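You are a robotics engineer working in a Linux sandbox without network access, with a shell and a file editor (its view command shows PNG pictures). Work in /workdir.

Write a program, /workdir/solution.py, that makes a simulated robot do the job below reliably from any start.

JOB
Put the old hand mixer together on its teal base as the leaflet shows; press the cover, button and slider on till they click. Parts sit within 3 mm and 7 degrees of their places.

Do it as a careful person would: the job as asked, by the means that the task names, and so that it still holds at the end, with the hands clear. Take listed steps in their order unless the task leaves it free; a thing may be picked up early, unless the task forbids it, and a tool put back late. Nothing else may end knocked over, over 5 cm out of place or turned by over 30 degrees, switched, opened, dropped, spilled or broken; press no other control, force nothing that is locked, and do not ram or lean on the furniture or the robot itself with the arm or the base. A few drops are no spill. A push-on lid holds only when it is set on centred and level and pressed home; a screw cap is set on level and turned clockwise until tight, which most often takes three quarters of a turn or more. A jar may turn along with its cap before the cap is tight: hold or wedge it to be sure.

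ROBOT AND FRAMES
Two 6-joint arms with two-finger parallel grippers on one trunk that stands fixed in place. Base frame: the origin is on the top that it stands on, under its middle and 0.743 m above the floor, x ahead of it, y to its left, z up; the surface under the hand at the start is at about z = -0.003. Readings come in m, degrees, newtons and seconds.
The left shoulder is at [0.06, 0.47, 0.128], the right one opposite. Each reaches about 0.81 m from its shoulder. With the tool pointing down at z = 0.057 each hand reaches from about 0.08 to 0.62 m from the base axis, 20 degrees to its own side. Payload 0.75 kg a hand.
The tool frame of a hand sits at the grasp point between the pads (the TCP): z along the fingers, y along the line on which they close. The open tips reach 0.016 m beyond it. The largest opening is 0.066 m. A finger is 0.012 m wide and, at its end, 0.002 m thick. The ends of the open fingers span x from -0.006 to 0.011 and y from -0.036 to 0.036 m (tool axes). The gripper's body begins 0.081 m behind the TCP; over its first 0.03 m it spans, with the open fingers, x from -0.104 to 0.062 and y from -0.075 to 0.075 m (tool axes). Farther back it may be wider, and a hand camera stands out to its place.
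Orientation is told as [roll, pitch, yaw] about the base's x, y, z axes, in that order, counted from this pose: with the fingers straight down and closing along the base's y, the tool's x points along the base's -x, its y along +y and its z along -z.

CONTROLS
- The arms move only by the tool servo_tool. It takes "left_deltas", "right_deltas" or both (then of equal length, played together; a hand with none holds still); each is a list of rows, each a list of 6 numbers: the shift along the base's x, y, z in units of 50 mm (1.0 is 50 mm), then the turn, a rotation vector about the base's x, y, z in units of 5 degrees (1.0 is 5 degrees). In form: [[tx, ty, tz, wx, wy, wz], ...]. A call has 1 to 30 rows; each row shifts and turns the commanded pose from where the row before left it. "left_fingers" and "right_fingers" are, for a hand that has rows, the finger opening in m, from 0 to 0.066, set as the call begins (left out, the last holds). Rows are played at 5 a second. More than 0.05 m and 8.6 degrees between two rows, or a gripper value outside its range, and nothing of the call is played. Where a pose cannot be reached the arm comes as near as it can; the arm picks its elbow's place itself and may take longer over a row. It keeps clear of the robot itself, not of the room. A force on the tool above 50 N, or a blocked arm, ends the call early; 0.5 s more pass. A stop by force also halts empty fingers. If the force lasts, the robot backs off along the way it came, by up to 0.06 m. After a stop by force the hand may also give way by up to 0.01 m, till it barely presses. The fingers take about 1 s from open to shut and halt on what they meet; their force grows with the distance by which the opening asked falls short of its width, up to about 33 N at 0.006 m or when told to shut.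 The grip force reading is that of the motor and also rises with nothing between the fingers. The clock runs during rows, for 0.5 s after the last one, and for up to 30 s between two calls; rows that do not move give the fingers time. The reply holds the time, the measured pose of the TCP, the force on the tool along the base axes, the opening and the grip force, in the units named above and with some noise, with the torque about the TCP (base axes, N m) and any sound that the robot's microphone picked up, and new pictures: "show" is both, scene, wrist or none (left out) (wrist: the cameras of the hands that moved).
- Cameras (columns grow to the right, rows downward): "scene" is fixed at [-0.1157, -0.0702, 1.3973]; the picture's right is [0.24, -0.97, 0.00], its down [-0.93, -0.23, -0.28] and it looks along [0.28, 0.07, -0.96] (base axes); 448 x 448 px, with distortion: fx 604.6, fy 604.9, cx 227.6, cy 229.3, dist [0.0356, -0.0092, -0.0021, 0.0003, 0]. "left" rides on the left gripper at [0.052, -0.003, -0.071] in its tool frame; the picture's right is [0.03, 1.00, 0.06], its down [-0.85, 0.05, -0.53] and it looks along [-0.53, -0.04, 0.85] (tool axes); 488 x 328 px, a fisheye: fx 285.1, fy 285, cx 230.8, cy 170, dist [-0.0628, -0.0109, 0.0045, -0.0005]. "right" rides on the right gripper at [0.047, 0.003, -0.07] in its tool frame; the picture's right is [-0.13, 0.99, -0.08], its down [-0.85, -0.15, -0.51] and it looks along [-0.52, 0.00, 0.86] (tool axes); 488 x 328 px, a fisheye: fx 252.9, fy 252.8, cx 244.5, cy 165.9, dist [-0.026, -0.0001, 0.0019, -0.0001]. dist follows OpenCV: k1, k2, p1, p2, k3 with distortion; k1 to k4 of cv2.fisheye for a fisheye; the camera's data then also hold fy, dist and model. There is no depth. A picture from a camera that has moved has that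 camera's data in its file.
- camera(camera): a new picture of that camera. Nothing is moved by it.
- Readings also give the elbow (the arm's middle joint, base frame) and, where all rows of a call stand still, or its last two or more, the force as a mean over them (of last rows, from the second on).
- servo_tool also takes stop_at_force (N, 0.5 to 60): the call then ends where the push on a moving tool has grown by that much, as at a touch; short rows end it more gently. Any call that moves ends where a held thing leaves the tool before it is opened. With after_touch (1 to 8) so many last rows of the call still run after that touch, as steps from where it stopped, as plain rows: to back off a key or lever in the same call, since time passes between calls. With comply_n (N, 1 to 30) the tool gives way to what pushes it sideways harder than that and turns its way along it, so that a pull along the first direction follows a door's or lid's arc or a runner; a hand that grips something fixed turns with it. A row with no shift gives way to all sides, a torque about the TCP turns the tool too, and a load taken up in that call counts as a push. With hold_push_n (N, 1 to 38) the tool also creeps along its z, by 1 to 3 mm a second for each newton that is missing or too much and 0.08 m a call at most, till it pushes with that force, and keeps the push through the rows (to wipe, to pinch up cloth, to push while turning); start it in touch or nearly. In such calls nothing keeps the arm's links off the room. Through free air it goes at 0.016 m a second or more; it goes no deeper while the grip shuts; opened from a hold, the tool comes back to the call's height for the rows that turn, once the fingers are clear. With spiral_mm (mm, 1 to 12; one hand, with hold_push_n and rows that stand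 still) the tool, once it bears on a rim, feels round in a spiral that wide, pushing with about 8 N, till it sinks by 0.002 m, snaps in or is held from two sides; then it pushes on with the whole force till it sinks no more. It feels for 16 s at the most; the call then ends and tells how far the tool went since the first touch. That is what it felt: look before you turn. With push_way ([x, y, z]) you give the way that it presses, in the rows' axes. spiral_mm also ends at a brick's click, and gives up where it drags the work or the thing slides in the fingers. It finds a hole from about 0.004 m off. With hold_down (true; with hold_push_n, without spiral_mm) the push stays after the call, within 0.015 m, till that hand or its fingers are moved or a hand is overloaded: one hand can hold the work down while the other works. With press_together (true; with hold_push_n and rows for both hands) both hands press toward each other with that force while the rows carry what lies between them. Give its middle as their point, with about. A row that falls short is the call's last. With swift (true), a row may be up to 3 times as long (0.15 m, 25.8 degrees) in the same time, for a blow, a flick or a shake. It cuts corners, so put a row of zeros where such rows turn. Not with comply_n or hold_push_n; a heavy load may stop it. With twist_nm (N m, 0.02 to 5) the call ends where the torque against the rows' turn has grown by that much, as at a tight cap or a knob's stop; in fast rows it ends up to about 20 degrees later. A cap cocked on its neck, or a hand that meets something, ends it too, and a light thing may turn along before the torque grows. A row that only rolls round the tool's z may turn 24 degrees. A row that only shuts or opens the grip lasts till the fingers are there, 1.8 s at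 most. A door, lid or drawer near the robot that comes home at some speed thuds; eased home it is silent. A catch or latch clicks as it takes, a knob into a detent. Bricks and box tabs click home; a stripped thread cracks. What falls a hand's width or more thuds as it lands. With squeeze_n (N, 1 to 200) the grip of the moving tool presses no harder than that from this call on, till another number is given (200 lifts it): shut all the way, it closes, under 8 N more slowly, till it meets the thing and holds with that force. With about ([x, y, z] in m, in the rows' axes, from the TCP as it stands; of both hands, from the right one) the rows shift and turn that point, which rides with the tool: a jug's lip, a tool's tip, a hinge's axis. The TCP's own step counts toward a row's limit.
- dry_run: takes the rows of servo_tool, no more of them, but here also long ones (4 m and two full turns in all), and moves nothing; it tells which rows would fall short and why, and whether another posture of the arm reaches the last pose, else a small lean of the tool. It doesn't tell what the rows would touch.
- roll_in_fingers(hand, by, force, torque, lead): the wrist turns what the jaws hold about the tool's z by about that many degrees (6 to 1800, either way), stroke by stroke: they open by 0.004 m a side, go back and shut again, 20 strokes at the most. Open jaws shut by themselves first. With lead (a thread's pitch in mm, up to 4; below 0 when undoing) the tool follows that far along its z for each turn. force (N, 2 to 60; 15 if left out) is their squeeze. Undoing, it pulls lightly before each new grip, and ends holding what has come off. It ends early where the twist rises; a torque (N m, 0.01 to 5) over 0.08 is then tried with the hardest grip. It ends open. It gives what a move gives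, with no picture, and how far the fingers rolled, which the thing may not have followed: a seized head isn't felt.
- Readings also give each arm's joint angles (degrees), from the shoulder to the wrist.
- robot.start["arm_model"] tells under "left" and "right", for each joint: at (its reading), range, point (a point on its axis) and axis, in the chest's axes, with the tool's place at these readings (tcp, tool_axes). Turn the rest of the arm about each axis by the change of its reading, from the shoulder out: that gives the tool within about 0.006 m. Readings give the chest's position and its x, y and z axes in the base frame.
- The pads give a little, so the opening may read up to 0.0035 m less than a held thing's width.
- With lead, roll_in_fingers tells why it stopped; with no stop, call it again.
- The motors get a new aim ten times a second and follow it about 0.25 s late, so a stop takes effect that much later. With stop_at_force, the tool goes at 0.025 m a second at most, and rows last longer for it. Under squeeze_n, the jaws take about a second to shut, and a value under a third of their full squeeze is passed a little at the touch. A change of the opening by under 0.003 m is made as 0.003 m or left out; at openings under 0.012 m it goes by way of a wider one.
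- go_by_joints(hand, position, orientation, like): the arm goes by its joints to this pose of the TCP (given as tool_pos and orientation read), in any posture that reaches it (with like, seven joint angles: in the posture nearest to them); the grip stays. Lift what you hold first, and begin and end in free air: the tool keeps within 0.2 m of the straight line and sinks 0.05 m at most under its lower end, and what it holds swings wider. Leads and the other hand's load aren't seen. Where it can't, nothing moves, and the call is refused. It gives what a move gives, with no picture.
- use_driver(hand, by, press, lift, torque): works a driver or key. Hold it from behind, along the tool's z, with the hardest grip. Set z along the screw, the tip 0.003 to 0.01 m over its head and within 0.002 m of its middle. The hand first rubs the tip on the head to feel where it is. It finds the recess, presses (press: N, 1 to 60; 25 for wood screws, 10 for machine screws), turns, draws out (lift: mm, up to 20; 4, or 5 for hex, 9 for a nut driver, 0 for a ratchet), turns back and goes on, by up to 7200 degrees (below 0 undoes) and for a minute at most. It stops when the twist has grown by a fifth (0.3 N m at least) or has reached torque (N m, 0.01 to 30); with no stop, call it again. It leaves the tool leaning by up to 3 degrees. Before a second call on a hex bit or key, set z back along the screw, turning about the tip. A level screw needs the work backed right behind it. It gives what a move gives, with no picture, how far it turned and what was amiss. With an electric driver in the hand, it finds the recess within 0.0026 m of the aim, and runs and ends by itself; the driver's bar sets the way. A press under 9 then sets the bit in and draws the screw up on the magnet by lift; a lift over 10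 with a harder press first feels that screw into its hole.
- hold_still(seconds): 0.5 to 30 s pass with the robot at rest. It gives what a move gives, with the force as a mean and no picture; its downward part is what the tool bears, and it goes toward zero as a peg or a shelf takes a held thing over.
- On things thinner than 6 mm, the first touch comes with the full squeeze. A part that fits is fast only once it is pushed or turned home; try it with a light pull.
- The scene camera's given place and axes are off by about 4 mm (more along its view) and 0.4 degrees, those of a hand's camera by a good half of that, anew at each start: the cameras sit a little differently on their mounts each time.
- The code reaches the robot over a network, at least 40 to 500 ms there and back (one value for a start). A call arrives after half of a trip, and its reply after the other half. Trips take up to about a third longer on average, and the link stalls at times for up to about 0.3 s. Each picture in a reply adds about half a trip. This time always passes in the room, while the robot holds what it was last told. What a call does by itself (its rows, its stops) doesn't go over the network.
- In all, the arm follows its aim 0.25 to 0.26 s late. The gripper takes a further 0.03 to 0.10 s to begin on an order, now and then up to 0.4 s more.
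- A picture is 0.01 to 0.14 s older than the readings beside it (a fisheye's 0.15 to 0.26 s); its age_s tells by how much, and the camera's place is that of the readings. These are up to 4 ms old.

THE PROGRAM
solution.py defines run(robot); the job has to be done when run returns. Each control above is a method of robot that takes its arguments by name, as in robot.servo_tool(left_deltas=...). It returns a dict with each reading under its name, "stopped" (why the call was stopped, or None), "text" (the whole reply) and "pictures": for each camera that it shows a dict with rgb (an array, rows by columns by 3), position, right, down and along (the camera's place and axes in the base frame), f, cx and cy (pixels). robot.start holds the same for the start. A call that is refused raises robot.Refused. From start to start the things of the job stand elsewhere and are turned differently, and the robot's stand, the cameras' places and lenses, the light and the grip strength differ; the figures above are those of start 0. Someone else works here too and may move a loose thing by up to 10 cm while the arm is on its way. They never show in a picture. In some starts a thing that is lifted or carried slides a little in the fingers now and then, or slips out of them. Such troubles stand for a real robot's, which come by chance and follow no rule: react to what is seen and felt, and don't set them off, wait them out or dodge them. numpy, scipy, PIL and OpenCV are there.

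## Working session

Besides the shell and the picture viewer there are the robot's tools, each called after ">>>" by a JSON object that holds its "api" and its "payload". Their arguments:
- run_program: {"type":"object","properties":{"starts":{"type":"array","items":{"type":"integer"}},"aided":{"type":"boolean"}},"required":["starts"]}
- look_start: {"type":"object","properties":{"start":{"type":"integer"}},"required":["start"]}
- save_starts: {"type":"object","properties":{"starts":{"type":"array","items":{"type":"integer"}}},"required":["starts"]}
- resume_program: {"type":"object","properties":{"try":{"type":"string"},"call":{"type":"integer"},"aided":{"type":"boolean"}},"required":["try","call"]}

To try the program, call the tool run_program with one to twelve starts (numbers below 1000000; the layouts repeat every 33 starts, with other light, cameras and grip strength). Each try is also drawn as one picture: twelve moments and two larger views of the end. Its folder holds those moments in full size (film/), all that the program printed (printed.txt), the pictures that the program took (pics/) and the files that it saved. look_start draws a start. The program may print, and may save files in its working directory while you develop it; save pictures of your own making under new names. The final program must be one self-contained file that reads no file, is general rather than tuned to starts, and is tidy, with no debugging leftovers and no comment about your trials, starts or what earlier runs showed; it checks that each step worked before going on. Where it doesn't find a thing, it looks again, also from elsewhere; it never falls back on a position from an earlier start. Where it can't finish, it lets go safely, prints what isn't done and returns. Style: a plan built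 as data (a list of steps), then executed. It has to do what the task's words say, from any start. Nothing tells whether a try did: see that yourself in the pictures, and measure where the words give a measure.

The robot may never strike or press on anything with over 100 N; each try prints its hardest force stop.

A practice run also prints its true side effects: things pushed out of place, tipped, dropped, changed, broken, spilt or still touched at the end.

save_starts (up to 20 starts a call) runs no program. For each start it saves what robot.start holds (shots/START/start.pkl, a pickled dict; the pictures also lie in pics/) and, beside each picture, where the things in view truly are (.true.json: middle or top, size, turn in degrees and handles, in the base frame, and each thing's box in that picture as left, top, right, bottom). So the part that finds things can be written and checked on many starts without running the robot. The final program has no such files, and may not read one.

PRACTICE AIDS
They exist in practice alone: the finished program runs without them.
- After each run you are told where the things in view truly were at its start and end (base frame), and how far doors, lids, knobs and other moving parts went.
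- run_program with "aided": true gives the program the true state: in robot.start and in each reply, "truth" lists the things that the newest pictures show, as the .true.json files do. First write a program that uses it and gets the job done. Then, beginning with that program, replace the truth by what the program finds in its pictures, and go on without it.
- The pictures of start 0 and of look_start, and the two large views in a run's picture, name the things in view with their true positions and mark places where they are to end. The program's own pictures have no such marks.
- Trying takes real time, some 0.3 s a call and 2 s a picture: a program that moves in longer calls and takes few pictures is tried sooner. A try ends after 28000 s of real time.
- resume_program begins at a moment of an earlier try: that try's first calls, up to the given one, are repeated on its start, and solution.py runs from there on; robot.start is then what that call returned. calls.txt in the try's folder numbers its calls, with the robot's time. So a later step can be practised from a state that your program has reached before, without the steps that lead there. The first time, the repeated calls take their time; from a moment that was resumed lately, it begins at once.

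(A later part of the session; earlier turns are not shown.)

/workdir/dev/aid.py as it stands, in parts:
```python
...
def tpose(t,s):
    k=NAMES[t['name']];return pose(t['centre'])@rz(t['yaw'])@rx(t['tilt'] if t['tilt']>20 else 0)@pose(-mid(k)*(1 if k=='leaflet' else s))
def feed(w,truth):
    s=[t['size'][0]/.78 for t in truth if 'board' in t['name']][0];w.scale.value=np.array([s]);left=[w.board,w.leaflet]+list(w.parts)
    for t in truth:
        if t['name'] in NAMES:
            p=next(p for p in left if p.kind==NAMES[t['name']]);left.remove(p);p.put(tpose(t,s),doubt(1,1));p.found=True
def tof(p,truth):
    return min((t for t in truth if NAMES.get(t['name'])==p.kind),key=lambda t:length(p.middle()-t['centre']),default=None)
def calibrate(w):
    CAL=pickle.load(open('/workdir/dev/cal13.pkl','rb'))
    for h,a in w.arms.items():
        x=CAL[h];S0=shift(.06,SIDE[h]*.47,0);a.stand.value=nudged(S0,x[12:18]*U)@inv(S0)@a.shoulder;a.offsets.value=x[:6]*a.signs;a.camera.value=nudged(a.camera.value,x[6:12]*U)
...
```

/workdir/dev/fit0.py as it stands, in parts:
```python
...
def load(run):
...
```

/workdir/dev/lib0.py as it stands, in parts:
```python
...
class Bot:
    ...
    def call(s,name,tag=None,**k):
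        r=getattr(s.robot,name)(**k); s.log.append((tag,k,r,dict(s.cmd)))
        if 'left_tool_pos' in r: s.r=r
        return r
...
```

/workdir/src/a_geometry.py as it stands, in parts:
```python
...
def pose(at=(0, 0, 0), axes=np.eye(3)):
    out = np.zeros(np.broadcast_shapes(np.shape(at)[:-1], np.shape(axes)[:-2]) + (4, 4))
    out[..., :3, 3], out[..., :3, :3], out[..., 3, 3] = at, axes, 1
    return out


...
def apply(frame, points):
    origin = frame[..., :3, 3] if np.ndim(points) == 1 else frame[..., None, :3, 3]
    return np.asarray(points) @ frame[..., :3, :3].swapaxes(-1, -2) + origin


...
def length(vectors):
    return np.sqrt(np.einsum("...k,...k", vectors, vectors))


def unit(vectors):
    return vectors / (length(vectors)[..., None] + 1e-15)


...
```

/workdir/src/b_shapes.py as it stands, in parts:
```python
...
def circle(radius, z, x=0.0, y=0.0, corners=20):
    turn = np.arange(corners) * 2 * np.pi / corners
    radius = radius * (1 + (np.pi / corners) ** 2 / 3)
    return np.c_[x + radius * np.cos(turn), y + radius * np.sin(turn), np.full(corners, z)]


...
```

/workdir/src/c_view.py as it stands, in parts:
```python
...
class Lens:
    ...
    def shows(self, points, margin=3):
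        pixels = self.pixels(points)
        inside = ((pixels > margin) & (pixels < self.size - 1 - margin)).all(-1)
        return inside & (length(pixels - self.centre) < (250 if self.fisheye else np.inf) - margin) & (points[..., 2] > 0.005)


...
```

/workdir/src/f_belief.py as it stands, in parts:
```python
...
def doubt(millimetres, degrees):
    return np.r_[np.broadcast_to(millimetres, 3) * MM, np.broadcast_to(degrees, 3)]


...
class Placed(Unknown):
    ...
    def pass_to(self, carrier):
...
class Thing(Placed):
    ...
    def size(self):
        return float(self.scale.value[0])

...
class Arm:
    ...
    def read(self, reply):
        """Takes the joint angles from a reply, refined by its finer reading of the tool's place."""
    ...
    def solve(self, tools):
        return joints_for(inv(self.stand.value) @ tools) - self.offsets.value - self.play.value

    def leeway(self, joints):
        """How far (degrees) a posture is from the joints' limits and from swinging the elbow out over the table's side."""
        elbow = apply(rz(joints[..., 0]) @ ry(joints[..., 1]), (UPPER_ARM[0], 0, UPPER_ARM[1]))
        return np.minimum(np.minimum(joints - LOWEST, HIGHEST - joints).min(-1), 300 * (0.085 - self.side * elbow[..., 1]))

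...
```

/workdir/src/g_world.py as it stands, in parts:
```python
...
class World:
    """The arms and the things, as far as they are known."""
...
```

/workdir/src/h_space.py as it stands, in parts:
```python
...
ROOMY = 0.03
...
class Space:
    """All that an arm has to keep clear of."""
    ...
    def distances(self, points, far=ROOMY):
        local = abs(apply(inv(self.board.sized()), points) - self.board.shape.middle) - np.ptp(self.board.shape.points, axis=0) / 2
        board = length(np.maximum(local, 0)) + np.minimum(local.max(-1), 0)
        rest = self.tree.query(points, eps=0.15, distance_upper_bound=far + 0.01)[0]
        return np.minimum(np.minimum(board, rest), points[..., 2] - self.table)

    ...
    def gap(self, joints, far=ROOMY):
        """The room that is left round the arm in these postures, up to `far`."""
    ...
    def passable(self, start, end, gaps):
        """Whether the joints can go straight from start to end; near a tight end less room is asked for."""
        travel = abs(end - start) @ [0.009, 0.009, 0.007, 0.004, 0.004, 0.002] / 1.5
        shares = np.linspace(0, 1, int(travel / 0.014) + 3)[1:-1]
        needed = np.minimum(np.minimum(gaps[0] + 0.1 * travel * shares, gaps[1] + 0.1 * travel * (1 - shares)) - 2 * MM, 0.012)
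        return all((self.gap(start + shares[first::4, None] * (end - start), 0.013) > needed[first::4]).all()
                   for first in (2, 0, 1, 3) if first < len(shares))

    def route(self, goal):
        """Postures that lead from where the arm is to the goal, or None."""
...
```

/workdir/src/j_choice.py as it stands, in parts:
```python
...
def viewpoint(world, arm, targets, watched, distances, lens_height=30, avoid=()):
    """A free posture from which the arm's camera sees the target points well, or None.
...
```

```bash
cd /workdir && cat src/g_world.py src/h_space.py src/i_motion.py src/j_choice.py
```

```text
from f_belief import *

# ---------------------------------------------------------------- the work place

PARTS = ("base", "cover", "motor", "switch", "bridge", "gear", "gear", "capacitor", "plunger", "button", "slider", "spring")
POT = Shape(lathe([(0, 0), (90, 0), (90, 260), (0, 260)], ROOM, corners=12))


class World:
    """The arms and the things, as far as they are known."""

    def __init__(self, start):
        self.belief = Belief()
        self.arms = {hand: Arm(self.belief, hand, start) for hand in HANDS}
        self.scale = Unknown(self.belief, np.array([0.97]), [0.03])
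        self.board = Thing(self.belief, "board", self.scale)
        self.leaflet = Thing(self.belief, "leaflet", Unknown(self.belief, np.ones(1), [0.0]))
        self.parts = [Thing(self.belief, kind, self.scale) for kind in PARTS]
        self.base = self.parts[0]

    def mate(self, arm):
        return self.arms[OTHER[arm.hand]]

    def held_by(self, arm):
        return next((part for part in self.parts if part.carrier is arm), None)

    def table(self):
        return self.board.value[2, 3] - 18 * MM * self.board.size()

    def scenery(self):
        """The leaflet, and the pots that stand in the corners to either side of it."""
        x, y = self.leaflet.value[:2, 3]
        return [(self.leaflet.shape, self.leaflet.value), *((POT, shift(x + 0.02, y + side * 0.52, self.table())) for side in (1, -1))]

    def bodies(self, postures={}):
        """All shapes with their frames; postures: other joints and openings than the arms have now."""
        return [*((thing.shape, thing.sized()) for thing in (self.board, self.leaflet, *self.parts) if thing.found),
                *(body for arm in self.arms.values() for body in arm.bodies(*postures.get(arm, ())))]
from g_world import *

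# ---------------------------------------------------------------- free space

OPEN = 0.066
ROOMY = 0.03


def hand_cloud(arm, opening):
    """Points on a hand in its tool frame, and the room that each must keep; the fingertips may go closest."""
    points = [apply(arm.camera.value, CAMERA.cloud(8 * MM)), LINKS[-1].cloud(14 * MM)]
    for side, finger in FINGERS.items():
        fine, coarse = finger.cloud(3 * MM), finger.cloud(7 * MM)
        points.append(np.r_[fine[fine[:, 2] > 0], coarse[coarse[:, 2] <= 0]] + (0, side * opening / 2, 0))
    points = np.concatenate(points)
    return points, 1.2 * MM + 0.055 * (TIP[2, 3] - points[:, 2])


class Space:
    """All that an arm has to keep clear of."""

    def __init__(self, world, arm, opening=None, without=(), load=None, other=True, extra=()):
        """load: a thing and its pose in the tool frame (else what the hand holds); other: whether the other arm counts."""
        self.arm, self.board, self.table = arm, world.board, world.table()
        self.hand, self.room = hand_cloud(arm, arm.opening if opening is None else opening)
        held = world.held_by(arm)
        thing, frame = load or (held, held and held.value)
        if thing and thing not in without:
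            points = apply(thing.sized(frame), thing.shape.cloud(thing.shape.radius / 8))
            self.hand, self.room = np.r_[self.hand, points], np.r_[self.room, np.full(len(points), 2 * MM)]
        mate = world.mate(arm)
        things = [each for each in world.parts if each.found and each not in (thing, *without) and each.carrier is not arm
                  and (other or each.carrier is not mate)]
        placed = [(MAST, np.eye(4)), (LINKS[0], arm.stand.value), (LINKS[0], mate.stand.value), *world.scenery()]
        clouds = [apply(each.sized(), each.shape.cloud(2.5 * MM)) for each in things]
        if other:
            placed += mate.bodies()[4:-1]
            clouds.append(apply(mate.pose(), hand_cloud(mate, mate.opening)[0]))
        clouds += [apply(frame, shape.cloud(14 * MM)) for shape, frame in placed]
        self.tree = cKDTree(np.concatenate([*clouds, *extra]), balanced_tree=False)

    def distances(self, points, far=ROOMY):
        local = abs(apply(inv(self.board.sized()), points) - self.board.shape.middle) - np.ptp(self.board.shape.points, axis=0) / 2
        board = length(np.maximum(local, 0)) + np.minimum(local.max(-1), 0)
        rest = self.tree.query(points, eps=0.15, distance_upper_bound=far + 0.01)[0]
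        return np.minimum(np.minimum(board, rest), points[..., 2] - self.table)

    def hand_gap(self, tools, far=ROOMY):
        return np.minimum((self.distances(apply(tools, self.hand), far) - self.room).min(-1), far)

    def gap(self, joints, far=ROOMY):
        """The room that is left round the arm in these postures, up to `far`."""
        links = self.arm.links(joints)
        points = np.concatenate([apply(links[number], LINKS[number].cloud(25 * MM)) for number in (3, 4, 5)], -2)
        turret = apply(inv(self.arm.stand.value) @ links[-1], self.hand[::4])
        turret[..., 2] = np.maximum(turret[..., 2] - 0.04, 0)
        return np.min([self.hand_gap(links[-1], far), self.distances(points, far + 0.01).min(-1) - 0.016,
                       length(turret).min(-1) - 0.085], axis=0)

    def passable(self, start, end, gaps):
        """Whether the joints can go straight from start to end; near a tight end less room is asked for."""
        travel = abs(end - start) @ [0.009, 0.009, 0.007, 0.004, 0.004, 0.002] / 1.5
        shares = np.linspace(0, 1, int(travel / 0.014) + 3)[1:-1]
        needed = np.minimum(np.minimum(gaps[0] + 0.1 * travel * shares, gaps[1] + 0.1 * travel * (1 - shares)) - 2 * MM, 0.012)
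        return all((self.gap(start + shares[first::4, None] * (end - start), 0.013) > needed[first::4]).all()
                   for first in (2, 0, 1, 3) if first < len(shares))

    def route(self, goal):
        """Postures that lead from where the arm is to the goal, or None."""
        arm, dice = self.arm, np.random.default_rng(1)
        ends = np.array([arm.joints, goal])
        stops = [arm.solve(shift(z=rise) @ tool @ shift(z=-back)) for tool in arm.pose(ends)
                 for rise, back in ((0.04, 0), (0.1, 0), (0.16, 0), (0.03, 0.05), (0.1, 0.05))]
        verdicts = {}
        nodes, gaps = ends, self.gap(ends)
        for spread in (0.5, 1, 1.5):
            blends = np.r_[np.zeros((6, 6)), np.ones((6, 6)), dice.choice([0, 0.5, 1], (8, 6))]
            scattered = ends[0] + blends * (ends[1] - ends[0]) + spread * dice.normal(
                [10 * arm.side, -22, 5, 0, 0, 0], [15, 10, 15, 10, 10, 10], blends.shape)
            fresh = np.r_[stops, scattered] if len(nodes) == 2 else scattered
            fresh = fresh[arm.leeway(fresh) > 0]
            room = self.gap(fresh, 0.02)
            nodes, gaps = np.r_[nodes, fresh[room > 0.014]], np.r_[gaps, room[room > 0.014]]
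            costs = length((nodes[:, None] - nodes) * [1, 1, 0.8, 0.4, 0.4, 0.25]) + 3
            while True:
                for edge, good in verdicts.items():
                    costs[edge] *= good
                before = dijkstra(costs, indices=0, return_predecessors=True)[1]
                if before[1] < 0:
                    break
                way = [1]
                while way[0]:
                    way.insert(0, before[way[0]])
                for edge in zip(way, way[1:]):
                    if edge not in verdicts:
                        verdicts[edge] = self.passable(*nodes[list(edge)], gaps[list(edge)])
                    if not verdicts[edge]:
                        break
                else:
                    return nodes[way]
        return None
from h_space import *

# ---------------------------------------------------------------- moving the arms

ROW = np.array([0.05] * 3 + [5.0] * 3)
DOWN = ry(180)
LEARNING = np.array([0.15, 0.2, 0.2, 0.03, 0.03, 0.15])


class Trouble(Exception):
    """A step did not go as it should."""


def sag(joints):
    """By how much (degrees) the soft joints give under the arm's own weight."""
    links = chain(joints * [0, 1, 1, 1, 1, 1])
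    elbow, wrist, tool = (links[number][..., 0, 3] for number in (3, 5, 6))
    forearm = 1.8 * (wrist - elbow) + 0.5 * (tool - wrist)
    return np.stack([0 * elbow, forearm + 3.3 * elbow, forearm, *[0 * elbow] * 3], -1)


class Driver:
    """Plays paths on the robot. It leads each joint by what sag and friction will take from it."""

    def __init__(self, robot, world):
        self.robot, self.world = robot, world
        self.orders = dict.fromkeys(HANDS)
        self.leads = {hand: np.outer([-1, 1], [0.3, 0.55, 0.4, 0, 0, 0.3]) for hand in HANDS}
        self.synced = set()
        self.reply = robot.start

    def call(self, name, **arguments):
        self.reply = getattr(self.robot, name)(**arguments)
        for arm in self.world.arms.values():
            arm.read(self.reply)
        return self.reply

    def sync(self, arm):
        """Gives the arm an absolute order, from which the following rows count."""
        joints = arm.joints - sag(arm.joints)
        order = self.orders[arm.hand] = arm.nominal(joints)
        self.call("go_by_joints", hand=arm.hand, position=order[:3, 3].tolist(),
                  orientation=Rotation.from_matrix((order @ DOWN)[:3, :3]).as_euler("xyz", degrees=True).tolist(),
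                  like=np.insert(joints * arm.signs, 2, 0).tolist())
        self.synced.add(arm.hand)

    def play(self, arm, orders, fingers=None, **options):
        """Sends tool poses as rows; tells whether all of them were played."""
        if fingers is not None:
            options[f"{arm.hand}_fingers"] = float(np.clip(fingers, 0, OPEN))
        for first in range(0, len(orders), 30):
            poses = np.r_[[self.orders[arm.hand]], orders[first:first + 30]]
            reply = self.call("servo_tool", **{f"{arm.hand}_deltas": (step_between(poses[:-1], poses[1:]) / ROW).tolist()}, **options)
            self.orders[arm.hand] = poses[-1]
            if reply["stopped"] or "out of reach" in reply["text"]:
                self.orders[arm.hand] = arm.nominal(arm.joints)
                self.synced.discard(arm.hand)
                return False
        return True

    def follow(self, arm, postures, speed=1.0, free=True, push=0.0, rest=0, **options):
        """Goes through the postures, easing in and out. push: degrees by which the joints are to press beyond them."""
        way = np.r_[[arm.joints], postures]
        dense = np.concatenate([np.linspace(a, b, 8, endpoint=False) for a, b in zip(way, way[1:])] + [way[-1:]])
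        tools = arm.nominal(dense)
        steps = step_between(tools[:-1], tools[1:])
        effort = np.r_[0, np.cumsum(np.maximum(length(steps[:, :3]) / 0.04, length(steps[:, 3:]) / 6.5))] / speed
        count = int(effort[-1] + 2.5)
        pace = np.cumsum(np.minimum(np.minimum(np.arange(count) + 1.2, 0.8 * np.arange(count)[::-1] + 0.5), 2))
        path = np.transpose([np.interp(pace / pace[-1] * effort[-1], effort, joint) for joint in dense.T])
        senses = np.array(list(itertools.accumulate(np.diff(np.r_[way[:1], path], axis=0) / 0.04,
                                                    lambda sense, step: np.clip(sense + step, -1, 1), initial=np.zeros(6))))[1:]
        shares = np.stack([1 - senses, 1 + senses], 1) / 2
        orders = arm.nominal(path - sag(path) + (shares * self.leads[arm.hand]).sum(1) + push)
        done = self.play(arm, np.r_[orders, orders[-1:].repeat(rest, 0)], **options)
        if done and free:
            self.leads[arm.hand] += LEARNING * (shares[-1] > 0.9) * np.clip(path[-1] - arm.joints, -0.4, 0.4)
        return done

    def travel(self, arm, goal, fingers=None, without=()):
        """Takes the arm to a posture by a free way."""
        if arm.hand not in self.synced:
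            self.sync(arm)
        way = Space(self.world, arm, max(arm.opening, fingers or 0), without).route(goal)
        if way is None:
            raise Trouble(f"the {arm.hand} arm has no free way")
        if not self.follow(arm, way[1:], 0.7 if self.world.held_by(arm) else 1.0, rest=1, fingers=fingers):
            raise Trouble(f"the {arm.hand} arm was held up on its way")

    def glide(self, arm, tool, speed=0.3, **options):
        """Takes the tool to a pose in a straight line."""
        start = arm.pose()
        step = step_between(start, tool)
        return self.follow(arm, arm.solve(np.array([nudged(start, step * share) for share in np.linspace(0.2, 1, 5)])), speed, **options)

    def settle(self, arm, tool, point=TIP[:3, 3], within=0.5 * MM):
        """Brings a point of the tool to rest close to where that pose has it; gives the distance left."""
        for _ in range(6):
            miss = apply(arm.pose(), point) - apply(tool, point)
            if length(miss * [1, 1, 0.6]) < within or not self.glide(arm, tool):
                break
        return length(apply(arm.pose(), point) - apply(tool, point))

    def grip(self, arm, opening, **options):
        self.play(arm, self.orders[arm.hand][None].repeat(2, 0), opening, **options)
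from i_motion import *

# ---------------------------------------------------------------- choosing grasps and points of view

PAD = TIP @ shift(z=-3 * MM)
Grasp = namedtuple("Grasp", "frame width cost hold bearing pitch")


def cheapest(floors, extra, slack=0.15, most=150):
    """The index and the sum at which floors[index] + extra(index) is about least; extra is slow and never negative."""
    best, least = None, np.inf
    for count, index in enumerate(np.argsort(floors, kind="stable")):
        if floors[index] + slack >= least or count > (most if best is not None else 6 * most):
            break
        cost = floors[index] + extra(index)
        if cost < least:
            best, least = index, cost
    return best, least


def strain(arm, joints):
    """The cost of postures near the arm's limits."""
    leeway = arm.leeway(joints)
    return np.where(leeway > 1, 1.5 * np.exp(-np.maximum(leeway, 0) / 7), np.inf)


def crowding(gap):
    return np.where(gap > 0, 2.5 * np.exp(-np.maximum(gap, 0) / (2.5 * MM)), np.inf)


def spread_for(width, spare=12 * MM):
    return min(width + spare, OPEN)


def grasps_of(world, thing):
    """All ways to hold a thing in which only the pads touch it; frames are the tool's, in the thing's frame."""
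    grasps = []
    for number, hold in enumerate(thing.holds):
        width = hold.width * MM * thing.size()
        points = hand_cloud(world.arms["left"], spread_for(width, 5 * MM))[0]
        tree = cKDTree(thing.shape.cloud(1.5 * MM) * thing.size())
        for pitch in range(-180, 180, 10):
            frames = (pose(np.multiply(hold.at, MM * thing.size())) @ rz(np.subtract(hold.bearings, 90))
                      @ DOWN @ ry(pitch) @ inv(PAD))
            tried = frames[:1] if thing.turns is ROUND else frames
            clear = tree.query(apply(tried, points), distance_upper_bound=2 * MM)[0].min(-1) > 0.9 * MM
            grasps += [Grasp(frame, width, hold.cost, number, way, pitch)
                       for frame, way, good in zip(frames, hold.bearings, np.broadcast_to(clear, len(frames))) if good]
    return grasps


class Access:
    """What each grasp costs an arm where the thing has a given pose: to come, to open and to lift."""

    def __init__(self, world, arm, thing, grasps, frame, spare):
        self.world, self.arm, self.thing, self.grasps, self.spare = world, arm, thing, grasps, spare
        tools = frame @ np.array([grasp.frame for grasp in grasps])
        self.joints = arm.solve(np.stack([tools, tools @ shift(z=-0.012), tools @ shift(z=-0.04), shift(z=0.04) @ tools], 1))
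        self.lean = angle(tools[:, :3, 2], -UP)
        self.floors = strain(arm, self.joints).max(1) + np.where(self.lean < 95, (self.lean / 45) ** 2, np.inf)
        self.spaces, self.extras = {}, {}

    def extra(self, number):
        if number not in self.extras:
            width = self.grasps[number].width
            if width not in self.spaces:
                self.spaces[width] = Space(self.world, self.arm, spread_for(width, self.spare), [self.thing], other=False)
            space, joints = self.spaces[width], self.joints[number]
            gap = space.gap(joints[0], 0.01)
            self.extras[number] = float(crowding(gap if gap <= 0 else min(gap, space.gap(joints[1:], 0.01).min())))
        return self.extras[number]


def viewpoint(world, arm, targets, watched, distances, lens_height=30, avoid=()):
    """A free posture from which the arm's camera sees the target points well, or None.
    watched: the things on which the points lie; avoid: directions from which they have been seen already."""
    dice = np.random.default_rng(len(avoid))
    count, middle = 2500, targets.mean(0)
    far, rise = dice.uniform(*distances, count), dice.uniform(10, 85, count)
    aside = dice.uniform([-14, -4], [14, 20], (count, 2))
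    cameras = (pose(middle) @ rz(dice.uniform(0, 360, count)) @ ry(90 + rise) @ shift(z=-far)
               @ rz(dice.uniform(0, 360, count)) @ ry(aside[:, 0]) @ rx(-aside[:, 1]))
    joints = arm.solve(cameras @ inv(arm.camera.value))
    floors = (strain(arm, joints) + far / 0.04 + ((rise - lens_height) / 30) ** 2
              + length((joints - arm.joints) * [1, 1, 1, 0.5, 0.5, 0.3]) / 200)
    for direction in avoid:
        floors += 3 * np.exp(-(angle(cameras[:, :3, 3] - middle, direction) / 35) ** 2)
    space = Space(world, arm, OPEN)
    rough = apply(cameras @ inv(arm.camera.value), space.hand[::40])
    floors[(rough[..., 2].min(1) < world.table() + 0.02)] = np.inf

    def extra(number):
        if space.distances(rough[number], 0.005).min() < 0.012 or space.gap(joints[number], 0.013) < 0.012:
            return np.inf
        eye = inv(cameras[number])
        spots = apply(eye, targets)
        placed = world.bodies({arm: (joints[number], OPEN)})
        depth = Stage([(shape, eye @ frame) for shape, frame in placed]).cast(unit(spots))[0]
        return 8 * np.mean((depth < length(spots) - watched) | ~arm.lens.shows(spots, 12))

    best = cheapest(floors, extra, slack=0.8, most=120)[0]
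    return None if best is None else joints[best]
```

```bash
cd /workdir && cat solution.py dev/aid.py
```

```text
import sys; sys.path.insert(0,'/workdir/dev')
from aid import *
from j_choice import *
import traceback
SEATS=[('capacitor',(-26,-21,4),14),('switch',(-26,21,4),18),('gear',(-60,17.5,4),14),('gear',(-60,-17.5,4),14),('motor',(22,0,4),12),('bridge',(-60,0,35),11),('spring',(-60,0,43),24),('plunger',(-60,0,57),10),('cover',(0,0,26),20),('slider',(-26,21,82),10),('button',(-60,0,85),10)]
def run(robot):
    r=Rec(robot)
    try: go(r)
    except Exception: traceback.print_exc(file=sys.stdout)
    r.save();print('cpu',time.process_time())
def go(r):
    w=World(r.start);feed(w,r.start['truth']);calibrate(w);d=Driver(r,w);s=w.base.size()
    def upd(p):
        t=tof(p,d.reply['truth'])
        if t: p.put(tpose(t,s),doubt(1,1))
        return t
    def rel(p):
        t=upd(p);b=upd(w.base);return (inv(w.base.pose())@p.pose())[:3,3]/MM/s,t and((t['yaw']-b['yaw']+180)%360-180,t['tilt']),b['centre'],b['yaw']
    def pic(a): r.camera(camera=a.hand)
    def park(a): d.travel(a,a.solve(shift(.28,.36*a.side,.2)@DOWN))
    for kind,at,depth in SEATS:
        p=next(p for p in w.parts if p.kind==kind and not p.fitted);upd(p);r.tag=kind;t0=time.process_time()
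        seat=w.base.pose()@pose(np.array(at)*MM*s);G=grasps_of(w,p);key={(g.hold,g.bearing,g.pitch):i for i,g in enumerate(G)};best=(np.inf,)
        pairs=np.array([(i,key[k],t) for i,g in enumerate(G) for t in p.turns if (k:=(g.hold,(g.bearing+t)%360,g.pitch)) in key])
        for a in w.arms.values():
            A=Access(w,a,p,G,p.pose(),.012);B=Access(w,a,p,G,seat,.006)
            i,c=cheapest(A.floors[pairs[:,0]]+B.floors[pairs[:,1]]+np.array([g.cost for g in G])[pairs[:,0]],lambda i:A.extra(pairs[i,0])+B.extra(pairs[i,1]),most=2000)
            if c<best[0]: best=(c,a,G[pairs[i,0]],G[pairs[i,1]],pairs[i,2])
        c,a,g,g2,turn=best;o=w.mate(a);print('==',kind,a.hand,round(c,2),g[1:],g2.bearing,'cpu',round(time.process_time()-t0,1))
        park(o);d.travel(a,a.solve(p.pose()@g.frame@shift(z=-.04)),spread_for(g.width));pic(a)
        m=p.middle();upd(p)
        if length(m-p.middle())>.004: print('MOVED');d.travel(a,a.solve(p.pose()@g.frame@shift(z=-.04)))
        T=p.pose()@g.frame;d.glide(a,T@shift(z=-.002));d.settle(a,T,within=MM);d.grip(a,0);p.pass_to(a)
        d.glide(a,shift(z=.04)@T);m=p.middle();t=upd(p);print('open',a.opening,d.reply[a.hand+'_grasp_force'],'moved in hand',(p.middle()-m)/MM,t and t['tilt']);pic(a)
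        if p.turns is ROUND: turn=min(range(360),key=lambda t:length(rotation_vector(rz(t)@inv(p.value)@inv(g2.frame))))
        goal=lambda h:w.base.pose()@pose(np.array(at)*MM*s+UP*h*MM)@rz(turn)@inv(p.value)
        d.travel(a,a.solve(goal(depth+25)));d.glide(a,goal(depth+3))
        tg=apply(seat,circle(8,depth,corners=6)*MM);t0=time.process_time();q=viewpoint(w,o,tg,.02,(.12,.24))
        if q is not None:
            d.travel(o,q,OPEN);v=o.camera.pose()[:3,3]-tg.mean(0);print('view',q,round(length(v),3),round(90-angle(v,UP)),'cpu',round(time.process_time()-t0,1))
        upd(p);d.settle(a,goal(depth+3),p.value[:3,3]);pic(o);pic(a);print('hover',*rel(p))
        for tr in range(5):
            T=goal(depth-4);d.glide(a,T,.06,free=False);lag=step_between(T,a.pose())[:3]/MM;print(' try',lag,*rel(p))
            if lag[2]<2: break
            d.settle(a,goal(depth+2),p.value[:3,3])
        else:
            d.play(a,d.orders[a.hand][None].repeat(3,0),hold_push_n=8,spiral_mm=4);print(' spiral',*rel(p));d.synced.discard(a.hand);d.sync(a)
        T=goal(-1);d.glide(a,T,.1,free=False);print(' down',step_between(T,a.pose())[:3]/MM,*rel(p),d.reply[a.hand+'_force'])
        if kind in('cover','slider','button'):
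            for k in(4,8,12,16,20):
                d.glide(a,shift(z=-k*MM)@T,.1,free=False,rest=3);print(' push',k,step_between(T,a.pose())[:3]/MM,*rel(p),d.reply[a.hand+'_force'])
                if 'click' in d.reply['text']: break
            d.glide(a,a.pose(),free=False)
        d.grip(a,spread_for(g.width,.006));p.pass_to(None);p.fitted=True;d.glide(a,a.pose()@shift(z=-.04));print(' end',*rel(p));pic(o);pic(a)
"""dev helpers: truth-fed world and logging robot"""
import sys;sys.path[:0]=['/workdir/src','/workdir/dev','/workdir']
import os;os.environ.setdefault('OPENBLAS_NUM_THREADS','1')
import pickle,time
from i_motion import *
np.set_printoptions(precision=1,suppress=True,linewidth=200)
U=np.array([MM]*3+[1]*3)
NAMES={'mixer base':'base','mixer motor':'motor','capacitor':'capacitor','switch block':'switch','gear spindle':'gear','gear bridge':'bridge','eject spring':'spring','eject plunger':'plunger','mixer cover':'cover','eject button':'button','speed slider':'slider','pine work board':'board','mixer leaflet':'leaflet'}
MID=dict(motor=(-26.5,0,18.5),cover=(0,0,52.3),slider=(0,0,7),switch=(0,0,44),leaflet=(0,0,132.5))
def mid(k): return np.array(MID[k])*MM if k in MID else KINDS[k].shape.middle
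def tpose(t,s):
    k=NAMES[t['name']];return pose(t['centre'])@rz(t['yaw'])@rx(t['tilt'] if t['tilt']>20 else 0)@pose(-mid(k)*(1 if k=='leaflet' else s))
def feed(w,truth):
    s=[t['size'][0]/.78 for t in truth if 'board' in t['name']][0];w.scale.value=np.array([s]);left=[w.board,w.leaflet]+list(w.parts)
    for t in truth:
        if t['name'] in NAMES:
            p=next(p for p in left if p.kind==NAMES[t['name']]);left.remove(p);p.put(tpose(t,s),doubt(1,1));p.found=True
def tof(p,truth):
    return min((t for t in truth if NAMES.get(t['name'])==p.kind),key=lambda t:length(p.middle()-t['centre']),default=None)
def calibrate(w):
    CAL=pickle.load(open('/workdir/dev/cal13.pkl','rb'))
    for h,a in w.arms.items():
        x=CAL[h];S0=shift(.06,SIDE[h]*.47,0);a.stand.value=nudged(S0,x[12:18]*U)@inv(S0)@a.shoulder;a.offsets.value=x[:6]*a.signs;a.camera.value=nudged(a.camera.value,x[6:12]*U)
class Rec:
    def __init__(s,robot): s.robot=robot;s.start=robot.start;s.Refused=robot.Refused;s.log=[('start',{},robot.start,None)];s.tag=None
    def __getattr__(s,name):
        def f(**k):
            r=getattr(s.robot,name)(**k);s.log.append((s.tag,dict(k,call=name),r,None))
            odd=[l for l in r['text'].split('\n') if not l.startswith(('t:','left_','right_','chest','left joints','right joints'))]
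            if odd and name!='camera': print(f'   #{len(s.log)-1}',' | '.join(odd)[:400])
            return r
        return f
    def save(s): pickle.dump(s.log,open('log.pkl','wb'))
```

```bash
cd /workdir && cat runs/013_start13/printed.txt | cut -c1-260; ls runs/013_start13 runs/013_start13/pics; cat dev/show.py mont.py; cat dev/fit0.py
```

```text
== capacitor left 0.81 (0.015897435897435898, 0.0, 0, 330, -10) 180 cpu 0.4
open 0.0145 32.6 moved in hand [ 0.7 -0.1  0.5] 0
view [ 83.5  13.9 128.8 -94.   49.4 -42.3] 0.142 50 cpu 2.3
hover [-26.4 -20.2  21.7] (-150.0, 1) [0.258, -0.062, 0.032] 146.0
 try [-0.1 -0.3  1.5] [-25.8 -21.1  15.6] (-150.0, 0) [0.258, -0.062, 0.032] 146.0
 down [0.9 0.  3. ] [-26.7 -21.6   6.6] (-150.0, 1) [0.258, -0.062, 0.032] 146.0 [-0.2, 0.1, 2.2]
 end [-26.7 -21.6   4.5] (-150.0, 0) [0.258, -0.062, 0.032] 146.0
== switch left 0.97 (0.019871794871794874, 0, 0, 180, -20) 180 cpu 0.1
open 0.0186 32.7 moved in hand [-0.5  0.4 -0.3] 0
Traceback (most recent call last):
  File "solution.py", line 8, in run
    try: go(r)
         ~~^^^
  File "solution.py", line 40, in go
    d.travel(o,q,OPEN);v=o.camera.pose()[:3,3]-tg.mean(0);print('view',q,round(length(v),3),round(90-angle(v,UP)),'cpu',round(time.process_time()-t0,1))
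    ~~~~~~~~^^^^^^^^^^
  File "/workdir/src/i_motion.py", line 86, in travel
    raise Trouble(f"the {arm.hand} arm has no free way")
i_motion.Trouble: the right arm has no free way
cpu 6.378160213
runs/013_start13:
calls.txt
film
film.png
log.pkl
pics
printed.txt
solution.py

runs/013_start13/pics:
000_left.json
000_left.png
000_right.json
000_right.png
000_scene.json
000_scene.png
006_left.json
006_left.png
013_left.json
013_left.png
024_right.json
024_right.png
025_left.json
025_left.png
031_right.json
031_right.png
032_left.json
032_left.png
038_left.json
038_left.png
044_left.json
044_left.png
import sys;sys.path[:0]=['/workdir/dev','/workdir']
from lib0 import *
from mont import mont
def pics(run):
    L=pickle.load(open(glob.glob(f'/workdir/runs/{run}_*/log.pkl')[0],'rb'))
    return [(tag,h,p,r) for tag,k,r,c in L[1:] for h,p in r.get('pictures',{}).items()]
if __name__=='__main__':
    P=pics(sys.argv[1]);w=int(sys.argv[2]);ims=[];lab=[]
    for i,(tag,h,p,r) in enumerate(P):
        if any(n in str(tag) for n in sys.argv[5:]):
            im=p['rgb'][...,::-1]
            if w: im=cv2.getRectSubPix(im,(w,w),(p['cx'],p['cy']-.15*p['f']))
            ims.append(im);lab.append(f'{i} {tag}')
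    mont(ims,int(sys.argv[3]),float(sys.argv[4]),rot=True,labels=lab)
import cv2,numpy as np,sys
def mont(ims,cols,scale=1,out='v/a.png',rot=False,labels=None):
    ims=[cv2.imread(i) if isinstance(i,str) else i for i in ims]
    if rot: ims=[i[::-1,::-1] for i in ims]
    ims=[cv2.resize(np.ascontiguousarray(i),None,fx=scale,fy=scale,interpolation=cv2.INTER_CUBIC if scale>1 else cv2.INTER_AREA) for i in ims]
    h=max(i.shape[0] for i in ims);w=max(i.shape[1] for i in ims)
    rows=(len(ims)+cols-1)//cols
    M=np.zeros((rows*h,cols*w,3),np.uint8)
    for k,i in enumerate(ims):
        y,x=k//cols*h,k%cols*w
        M[y:y+i.shape[0],x:x+i.shape[1]]=i
        if labels: 
            cv2.putText(M,str(labels[k]),(x+3,y+13),0,0.45,(0,0,0),3);cv2.putText(M,str(labels[k]),(x+3,y+13),0,0.45,(255,255,255),1)
    cv2.imwrite(out,M)
if __name__=='__main__':
    import os
    a=sys.argv
    mont(a[5:],int(a[2]),float(a[3]),a[1],a[4]=='r',[os.path.basename(x)[:-4] for x in a[5:]])
import sys;sys.path[:0]=['/workdir/src','/workdir/dev','/workdir']
import lib0,pickle,glob,time
from mont import mont
from models import *
from c_view import *
from scipy.optimize import least_squares
np.set_printoptions(precision=1,suppress=True,linewidth=200)
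SH={n:make(n) for n in list(D)+['finger2']}
def tpose(t,s):
    n=NAMES[t['name']];R=rz(t['yaw'])@rx(t['tilt'])
    return pose(t['centre'])@R@pose(-SH[n].middle*s)
def S(s): return np.diag([s,s,s,1])
class V: pass
def load(run):
    L=pickle.load(open(glob.glob(f'/workdir/runs/{run}*/log.pkl')[0],'rb'));tr=[t for t in L[0][2]['truth'] if t['name'] in NAMES]
    s=[t['size'][0]/.78 for t in tr if 'board' in t['name']][0]
    things=[[NAMES[t['name']],tpose(t,s),t] for t in tr];out=[]
    for tag,k,r,c in L[1:]:
        for h,p in r.get('pictures',{}).items():
            v=V();v.tag,v.h,v.r,v.rgb,v.lens,v.s,v.things,v.run=tag,h,r,p['rgb'],Lens(p),s,things,run
            v.tool0=lib0.tool(r,h);C=lib0.camT(p);u,_,w=np.linalg.svd(C[:3,:3]);C[:3,:3]=u@w;v.cam0=C;v.cam=C.copy();v.mount=inv(v.tool0)@C;v.op=r[h+'_opening']
            v.im=cv2.GaussianBlur(np.sqrt(v.rgb.astype(np.float32)+8)*16,(0,0),.6);v.i=len(out);out.append(v)
    return out
def stage(v):
    return Stage([(SH[n],inv(v.cam)@P@S(v.s)) for n,P,t in v.things]+[(SH['finger'],inv(v.mount)@shift(y=v.op/2)),(SH['finger2'],inv(v.mount)@shift(y=-v.op/2))])
def geom(v,F,P,Tn):
    X=apply(F,P);r=unit(X);a=unit(np.cross(r,Tn@F[:3,:3].T));u=v.lens.pixels(X)
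    t=unit(v.lens.pixels(X+1e-5*Tn@F[:3,:3].T)-u);n=np.c_[-t[:,1],t[:,0]];n*=np.sign(((v.lens.pixels(r+1e-4*a)-u)*n).sum(1))[:,None]
    return u,t,n
def profile(v,u,t,n,R):
    o=np.arange(-R-1,R+1.01,.5);p=0
    for k in(-1,0,1):
        m=(u[:,None]+o[None,:,None]*n[:,None]+k*t[:,None]).astype(np.float32);p=p+cv2.remap(v.im,m[...,0],m[...,1],cv2.INTER_CUBIC,borderMode=cv2.BORDER_REPLICATE)/3
    return o[1:-1],length(p[:,2:]-p[:,:-2])
def match(v,st,k,R):
    P,Tn,lab,own=st.outline(k,v.lens)
    if len(P)<4: return None
    F=st.placed[k][1];u,t,n=geom(v,F,P,Tn);o,g=profile(v,u,t,n,R)
    c=g[:,1:-1];pk=(c>=g[:,:-2])&(c>g[:,2:])&(c>2.5);sc=pk*c/(c+10)*np.exp(-.5*(o[1:-1]/(R*.6))**2)
    j=sc.argmax(1);i=np.arange(len(P));a,b,c=g[i,j],g[i,j+1],g[i,j+2];d=o[j+1]+.25*(a-c)/np.minimum(a-2*b+c,-1e-6)
    ok=sc.max(1)>0
    return P[ok],(u+d[:,None]*n)[ok],n[ok],(b/(b+8))[ok],len(P)
def resid(v,F,m,P=None): return ((v.lens.pixels(apply(F,m[0] if P is None else P))-m[1])*m[2]).sum(1)*m[3]
U=np.array([MM]*3+[1]*3)
def fit_mount(v):
    m0=v.mount
    for R in(10,6,3,2):
        st=stage(v);n=len(v.things);ms=[(s,match(v,st,n+k,R)) for k,s in enumerate((1,-1))]
        f=lambda x:np.concatenate([resid(v,inv(nudged(m0,x*U))@shift(y=s*v.op/2),m) for s,m in ms]+[x/[3,3,3,.3,.3,.3]])
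        v.mount=nudged(m0,least_squares(f,step_between(m0,v.mount)/U,loss='cauchy',f_scale=R/4).x*U)
def coarse(v):
    st=stage(v);gx,gy=cv2.Sobel(v.im,-1,1,0)/8,cv2.Sobel(v.im,-1,0,1)/8;acc=np.zeros((61,61))
    gx,gy=[np.pad(g,((30,30),(30,30),(0,0))) for g in(gx,gy)]
    for k in range(len(v.things)):
        P,Tn,lab,own=st.outline(k,v.lens)
        if not len(P): continue
        u,t,n=geom(v,st.placed[k][1],P,Tn);w=(.15/length(apply(st.placed[k][1],P)))**2
        for (x,y),(a,b),ww in zip(u.round().astype(int),n,w):
            g=length(gx[y:y+61,x:x+61]*a+gy[y:y+61,x:x+61]*b);acc+=g/(g+15)*ww
    y,x=np.unravel_index(cv2.GaussianBlur(acc,(0,0),1.5).argmax(),acc.shape)
    v.cam=v.cam@shift(-(x-30)/270*.15,-(y-30)/270*.15)
def fit_cam(v,Rs=(10,8,6,4,3,2),prior=None,sig=(5,5,5,3,3,3)):
    c0=v.cam0 if prior is None else prior;m=inv(v.tool0)@v.cam0;t0=c0@inv(m)
    for R in Rs:
        st=stage(v);ms=[(v.things[k][1]@S(v.s),match(v,st,k,R)) for k in range(len(v.things))];ms=[a for a in ms if a[1]]
        def f(x):
            C=inv(nudged(t0,x*U)@m);return np.concatenate([resid(v,C@P,mm) for P,mm in ms]+[x/sig])
        r=least_squares(f,step_between(t0,v.cam@inv(m))/U,loss='cauchy',f_scale=R/4,max_nfev=8);v.cam=nudged(t0,r.x*U)@m
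    v.err=step_between(v.tool0,v.cam@inv(m))/U;v.q=(abs(r.fun)<.5).sum()/max(1,sum(a[1][4] for a in ms))
def overlay(v,z=2,box=None,gamma=.8):
    im=cv2.resize(((v.rgb[...,::-1]/255.)**gamma*255).astype(np.uint8),None,fx=z,fy=z,interpolation=cv2.INTER_CUBIC);st=stage(v)
    for k,(sh,F) in enumerate(st.placed):
        P=st.outline(k,v.lens,spacing=6/z,most=3000)[0]
        for u in v.lens.pixels(apply(F,P)): cv2.circle(im,tuple((((u+.5)*z-.5)*8).round().astype(int).tolist()),6,(255,0,255),-1,cv2.LINE_AA,3)
    if box is not None: im=cv2.getRectSubPix(im,(int(box[2]*z),int(box[2]*z)),(int(box[0]*z),int(box[1]*z)))
    return im
import scipy.sparse as sp
def attach(sh,P):
    a,b=sh.points[sh.edges].transpose(1,0,2);d=b-a;L2=(d*d).sum(1)
    t=np.clip((P@d.T-(a*d).sum(1))/L2,0,1);e=((P[:,None]-a-t[...,None]*d)**2).sum(2).argmin(1)
    return sh.edges[e,0],sh.edges[e,1],t[np.arange(len(P)),e][:,None]
def dverts(n,keys):
    b=n.rstrip('2');v0=verts(n,D[b]);return np.stack([(verts(n,{**D[b],k:D[b][k]+.01})-v0)/.01 for k in keys],-1) if keys else np.zeros(v0.shape+(0,))
def grad(v,X,m):
    u=v.lens.pixels(X);return np.stack([((v.lens.pixels(X+e*1e-6)-u)*m[2]).sum(1)/1e-6 for e in np.eye(3)],1)*m[3][:,None]
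def j6(g,X): return np.c_[g*MM,np.cross(X,g)*np.pi/180]
def savedims():
    json.dump({n:{k:round(float(x),2) for k,x in d.items()} for n,d in D.items()},open('/workdir/dev/dims.json','w'))
def bundle(Vs,names,Rs,fixed={},ps=.4):
    D0={n:dict(D[n]) for n in D}
    for R in Rs:
        idx={};N=0
        def alloc(k,n):
            nonlocal N
            if k not in idx: idx[k]=np.arange(N,N+n);N+=n
            return idx[k]
        keys={n:[k for k in D[n] if n in names and k not in fixed.get(n,())] for n in D};dV={n:dverts(n,keys[n]) for n in D};blocks=[];TH={}
        for v in Vs:
            st=stage(v);tl=v.cam@inv(v.cam0)@v.tool0;ci=alloc(id(v),6);w=1/np.array([6,6,6,4,4,4]);blocks.append((ci,np.diag(w),step_between(v.tool0,tl)/U*w));good=tot=0
            for k,th in enumerate(v.things):
                m=match(v,st,k,R)
                if not m: continue
                n=th[0];TH[id(th)]=th;F=st.placed[k][1];X=apply(F,m[0]);r=resid(v,F,m);g=grad(v,X,m);gw=g@v.cam[:3,:3].T;Xw=apply(v.cam,X)
                a,b,t=attach(SH[n],m[0]);dP=dV[n][a]*(1-t[...,None])+dV[n][b]*t[...,None]
                J=np.c_[-j6(gw,Xw-tl[:3,3]),j6(gw,Xw-th[1][:3,3]),np.einsum('ni,nik->nk',g@F[:3,:3],dP)];w=1/np.sqrt(1+(r/(R/4))**2)/.7
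                blocks.append((np.r_[ci,alloc(id(th),6),alloc(n,len(keys[n]))],J*w[:,None],r*w));good+=(abs(r/m[3])<.7).sum();tot+=m[4]
            v.q=good/max(tot,1)
        for k,th in TH.items():
            t=th[2];s=[v.s for v in Vs if any(x is th for x in v.things)][0];c=apply(th[1],SH[th[0]].middle*s)
            blocks.append((idx[k],j6(np.eye(3),np.tile(c-th[1][:3,3],(3,1)))/(ps*MM),(c-t['centre'])/(ps*MM)))
            if t['tilt']==0: w=1/np.array([.02,.02,.3]);blocks.append((idx[k][3:],np.diag(w),rotation_vector(th[1]@rz(-t['yaw']))*w))
            else: blocks.append((idx[k][3:],np.eye(3)*.3,np.zeros(3)))
        for n in D:
            if n in idx: blocks.append((idx[n],np.eye(len(keys[n]))/1.5,np.array([D[n][k]-D0[n][k] for k in keys[n]])/1.5))
        H=np.zeros((N,N));b=np.zeros(N)
        for i,J,r in blocks: H[np.ix_(i,i)]+=J.T@J;b[i]+=J.T@r
        x=-np.linalg.solve(H,b)
        for v in Vs: m=inv(v.tool0)@v.cam0;v.cam=nudged(v.cam@inv(m),x[idx[id(v)]]*U)@m;v.err=step_between(v.tool0,v.cam@inv(m))/U
        for k,th in TH.items(): th[1]=nudged(th[1],x[idx[k]]*U)
        for n in D:
            if n in idx and keys[n]:
                for k,d in zip(keys[n],x[idx[n]]): D[n][k]+=d
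                SH[n]=make(n)
        print(R,round(np.mean([v.q for v in Vs]),3),end='; ')
def pd(names):
    print()
    for n in names: print(n,' '.join(f'{k}={x:.1f}' for k,x in D[n].items()))
```

View /workdir/start0/pics/000_scene.png

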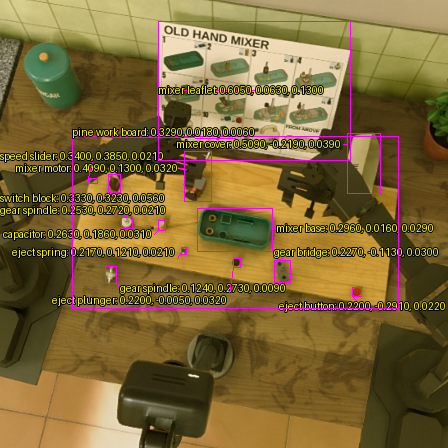

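```bash
cd /workdir && cat > dev/t12.py <<'E'
from aid import *
from j_choice import *
L=pickle.load(open('/workdir/runs/013_start13/log.pkl','rb'))
w=World(L[0][2]);feed(w,L[0][2]['truth']);calibrate(w)
r=[x[2] for x in L if 'left_tool_pos' in x[2]][-1]
for a in w.arms.values(): a.read(r)
s=w.base.size()
for p in w.parts:
    if p.kind in('capacitor','switch'):
        t=tof(p,r['truth'])
        if t: p.put(tpose(t,s),doubt(1,1))
a=w.arms['left'];o=w.arms['right'];p=w.parts[3];p.pass_to(a)
print(a.joints,o.joints,p.pose()[:3,3]/MM,o.pose()[:3,3]/MM)
seat=w.base.pose()@pose(np.array((-26,21,4))*MM*s)
tg=apply(seat,circle(8,18,corners=6)*MM)
import cProfile,pstats
pr=cProfile.Profile();pr.enable()
q=viewpoint(w,o,tg,.02,(.12,.24));pr.disable();pstats.Stats(pr).sort_stats('tottime').print_stats(6)
print(q,o.pose(q)[:3,3]/MM,o.pose(q)[:3,2]*100)
sp=Space(w,o,OPEN);print(sp.gap(np.array([o.joints,q]))/MM);t0=time.time();print(sp.route(q),time.time()-t0)
E
python3 dev/t12.py | cut -c1-150
```

```text
[-65.   48.   42.  -16.4  78.1  57.6] [ 25.5 -20.9 116.7   2.1  84.7  25.8] [269.  -94.   45.3] [ 280.1 -359.2  200. ]
         23267 function calls (23265 primitive calls) in 0.136 seconds

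   Ordered by: internal time
   List reduced from 198 to 6 due to restriction <6>

   ncalls  tottime  percall  cumtime  percall filename:lineno(function)
       50    0.051    0.001    0.094    0.002 /workdir/src/b_shapes.py:84(cloud)
       30    0.028    0.001    0.028    0.001 {method 'argsort' of 'numpy.ndarray' objects}
       81    0.010    0.000    0.015    0.000 /workdir/src/h_space.py:42(distances)
      163    0.007    0.000    0.007    0.000 {built-in method numpy._core._multiarray_umath.c_einsum}
      685    0.005    0.000    0.005    0.000 {method 'reduce' of 'numpy.ufunc' objects}
        1    0.005    0.005    0.103    0.103 /workdir/src/h_space.py:22(__init__)


[ 72.7  -0.9 136.9 -85.4  24.7  69.8] [ 246.6 -121.6   78. ] [ 56.8  47.3 -67.4]
[30.  13.6]
None 0.9773476123809814
```

```bash
cd /workdir && python3 - <<'E'
import re
p='src/h_space.py';s=open(p).read()
i=s.index('    def passable(')
s=s[:i]+'''    def passable(self, start, end, gaps, margin):
        """Whether the joints can go straight from start to end; near a tight end less room is asked for."""
        travel = abs(end - start) @ [0.009, 0.009, 0.007, 0.004, 0.004, 0.002] / 1.5
        shares = np.linspace(0, 1, int(travel / (margin + 0.002)) + 3)[1:-1]
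        needed = np.minimum(gaps[0] + 0.1 * travel * shares, gaps[1] + 0.1 * travel * (1 - shares))
        needed = np.minimum(np.minimum(needed, 0.7 * needed) - 1.5 * MM, margin)
        return all((self.gap(start + shares[first::4, None] * (end - start), 0.013) > needed[first::4]).all()
                   for first in (2, 0, 1, 3) if first < len(shares))

    def way_out(self, joints, dice):
        """Postures that lead from this one up and into the open."""
        way = []
        for stride in (0.02, 0.035, 0.05, 0.06):
            steps = stride * unit(np.r_[[UP], dice.normal(UP / 2, 1, (11, 3))])
            options = self.arm.solve(pose(steps) @ self.arm.pose(joints))
            merit = self.gap(options) + 0.1 * steps[:, 2] + 0.003 * np.minimum(self.arm.leeway(options), 2)
            joints = options[merit.argmax()]
            way.append(joints)
        return way

    def route(self, goal):
        """Postures that lead from where the arm is to the goal, or None."""
        arm, dice = self.arm, np.random.default_rng(1)
        nodes = ends = np.array([arm.joints, goal])
        gaps, verdicts = self.gap(ends), {}
        if self.passable(*ends, gaps, 0.012):
            return ends
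        fresh = self.way_out(ends[0], dice) + self.way_out(ends[1], dice)
        for margin, spread in ((0.012, 0.5), (0.01, 1), (0.007, 1), (0.004, 1.5)):
            blends = np.r_[np.zeros((6, 6)), np.ones((6, 6)), dice.choice([0, 0.5, 1], (8, 6))]
            fresh = np.array([*fresh, *(ends[0] + blends * (ends[1] - ends[0]) + spread * dice.normal(
                [10 * arm.side, -22, 5, 0, 0, 0], [15, 10, 15, 10, 10, 10], blends.shape))])
            fresh = fresh[arm.leeway(fresh) > 0]
            room = self.gap(fresh, 0.02)
            nodes, gaps = np.r_[nodes, fresh[room > margin / 2]], np.r_[gaps, room[room > margin / 2]]
            costs = length((nodes[:, None] - nodes) * [1, 1, 0.8, 0.4, 0.4, 0.25]) + 3 + 8000 * np.maximum(0.018 - gaps, 0)
            fresh, verdicts = [], {edge: good for edge, good in verdicts.items() if good}
            while True:
                for edge, good in verdicts.items():
                    costs[edge] *= good
                before = dijkstra(costs, indices=0, return_predecessors=True)[1]
                if before[1] < 0:
                    break
                way = [1]
                while way[0]:
                    way.insert(0, before[way[0]])
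                for edge in zip(way, way[1:]):
                    if edge not in verdicts:
                        verdicts[edge] = self.passable(*nodes[list(edge)], gaps[list(edge)], margin)
                    if not verdicts[edge]:
                        break
                else:
                    return nodes[way]
        return None
'''
open(p,'w').write(s)
p='src/j_choice.py';s=open(p).read()
s=s.replace('''        if space.distances(rough[number], 0.005).min() < 0.012 or space.gap(joints[number], 0.013) < 0.012:
            return np.inf
''','''        gap = space.gap(joints[number]) if space.distances(rough[number], 0.005).min() > 0.012 else 0
        if gap < 0.012:
            return np.inf
''').replace("return 8 * np.mean((depth < length(spots) - watched) | ~arm.lens.shows(spots, 12))","return 8 * np.mean((depth < length(spots) - watched) | ~arm.lens.shows(spots, 12)) + 60 * (ROOMY - gap)")
open(p,'w').write(s)
E
python3 dev/t12.py | tail -8| cut -c1-150
```

```text
[ 72.7  -0.9 136.9 -85.4  24.7  69.8] [ 246.6 -121.6   78. ] [ 56.8  47.3 -67.4]
[30.  13.6]
[[ 25.5 -20.9 116.7   2.1  84.7  25.8]
 [ 25.4 -21.2 113.1   2.1  88.6  25.8]
 [ 85.  -18.5 144.8 -64.1  36.   54.9]
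 [ 72.7  -0.9 136.9 -85.4  24.7  69.8]] 0.9991621971130371
```

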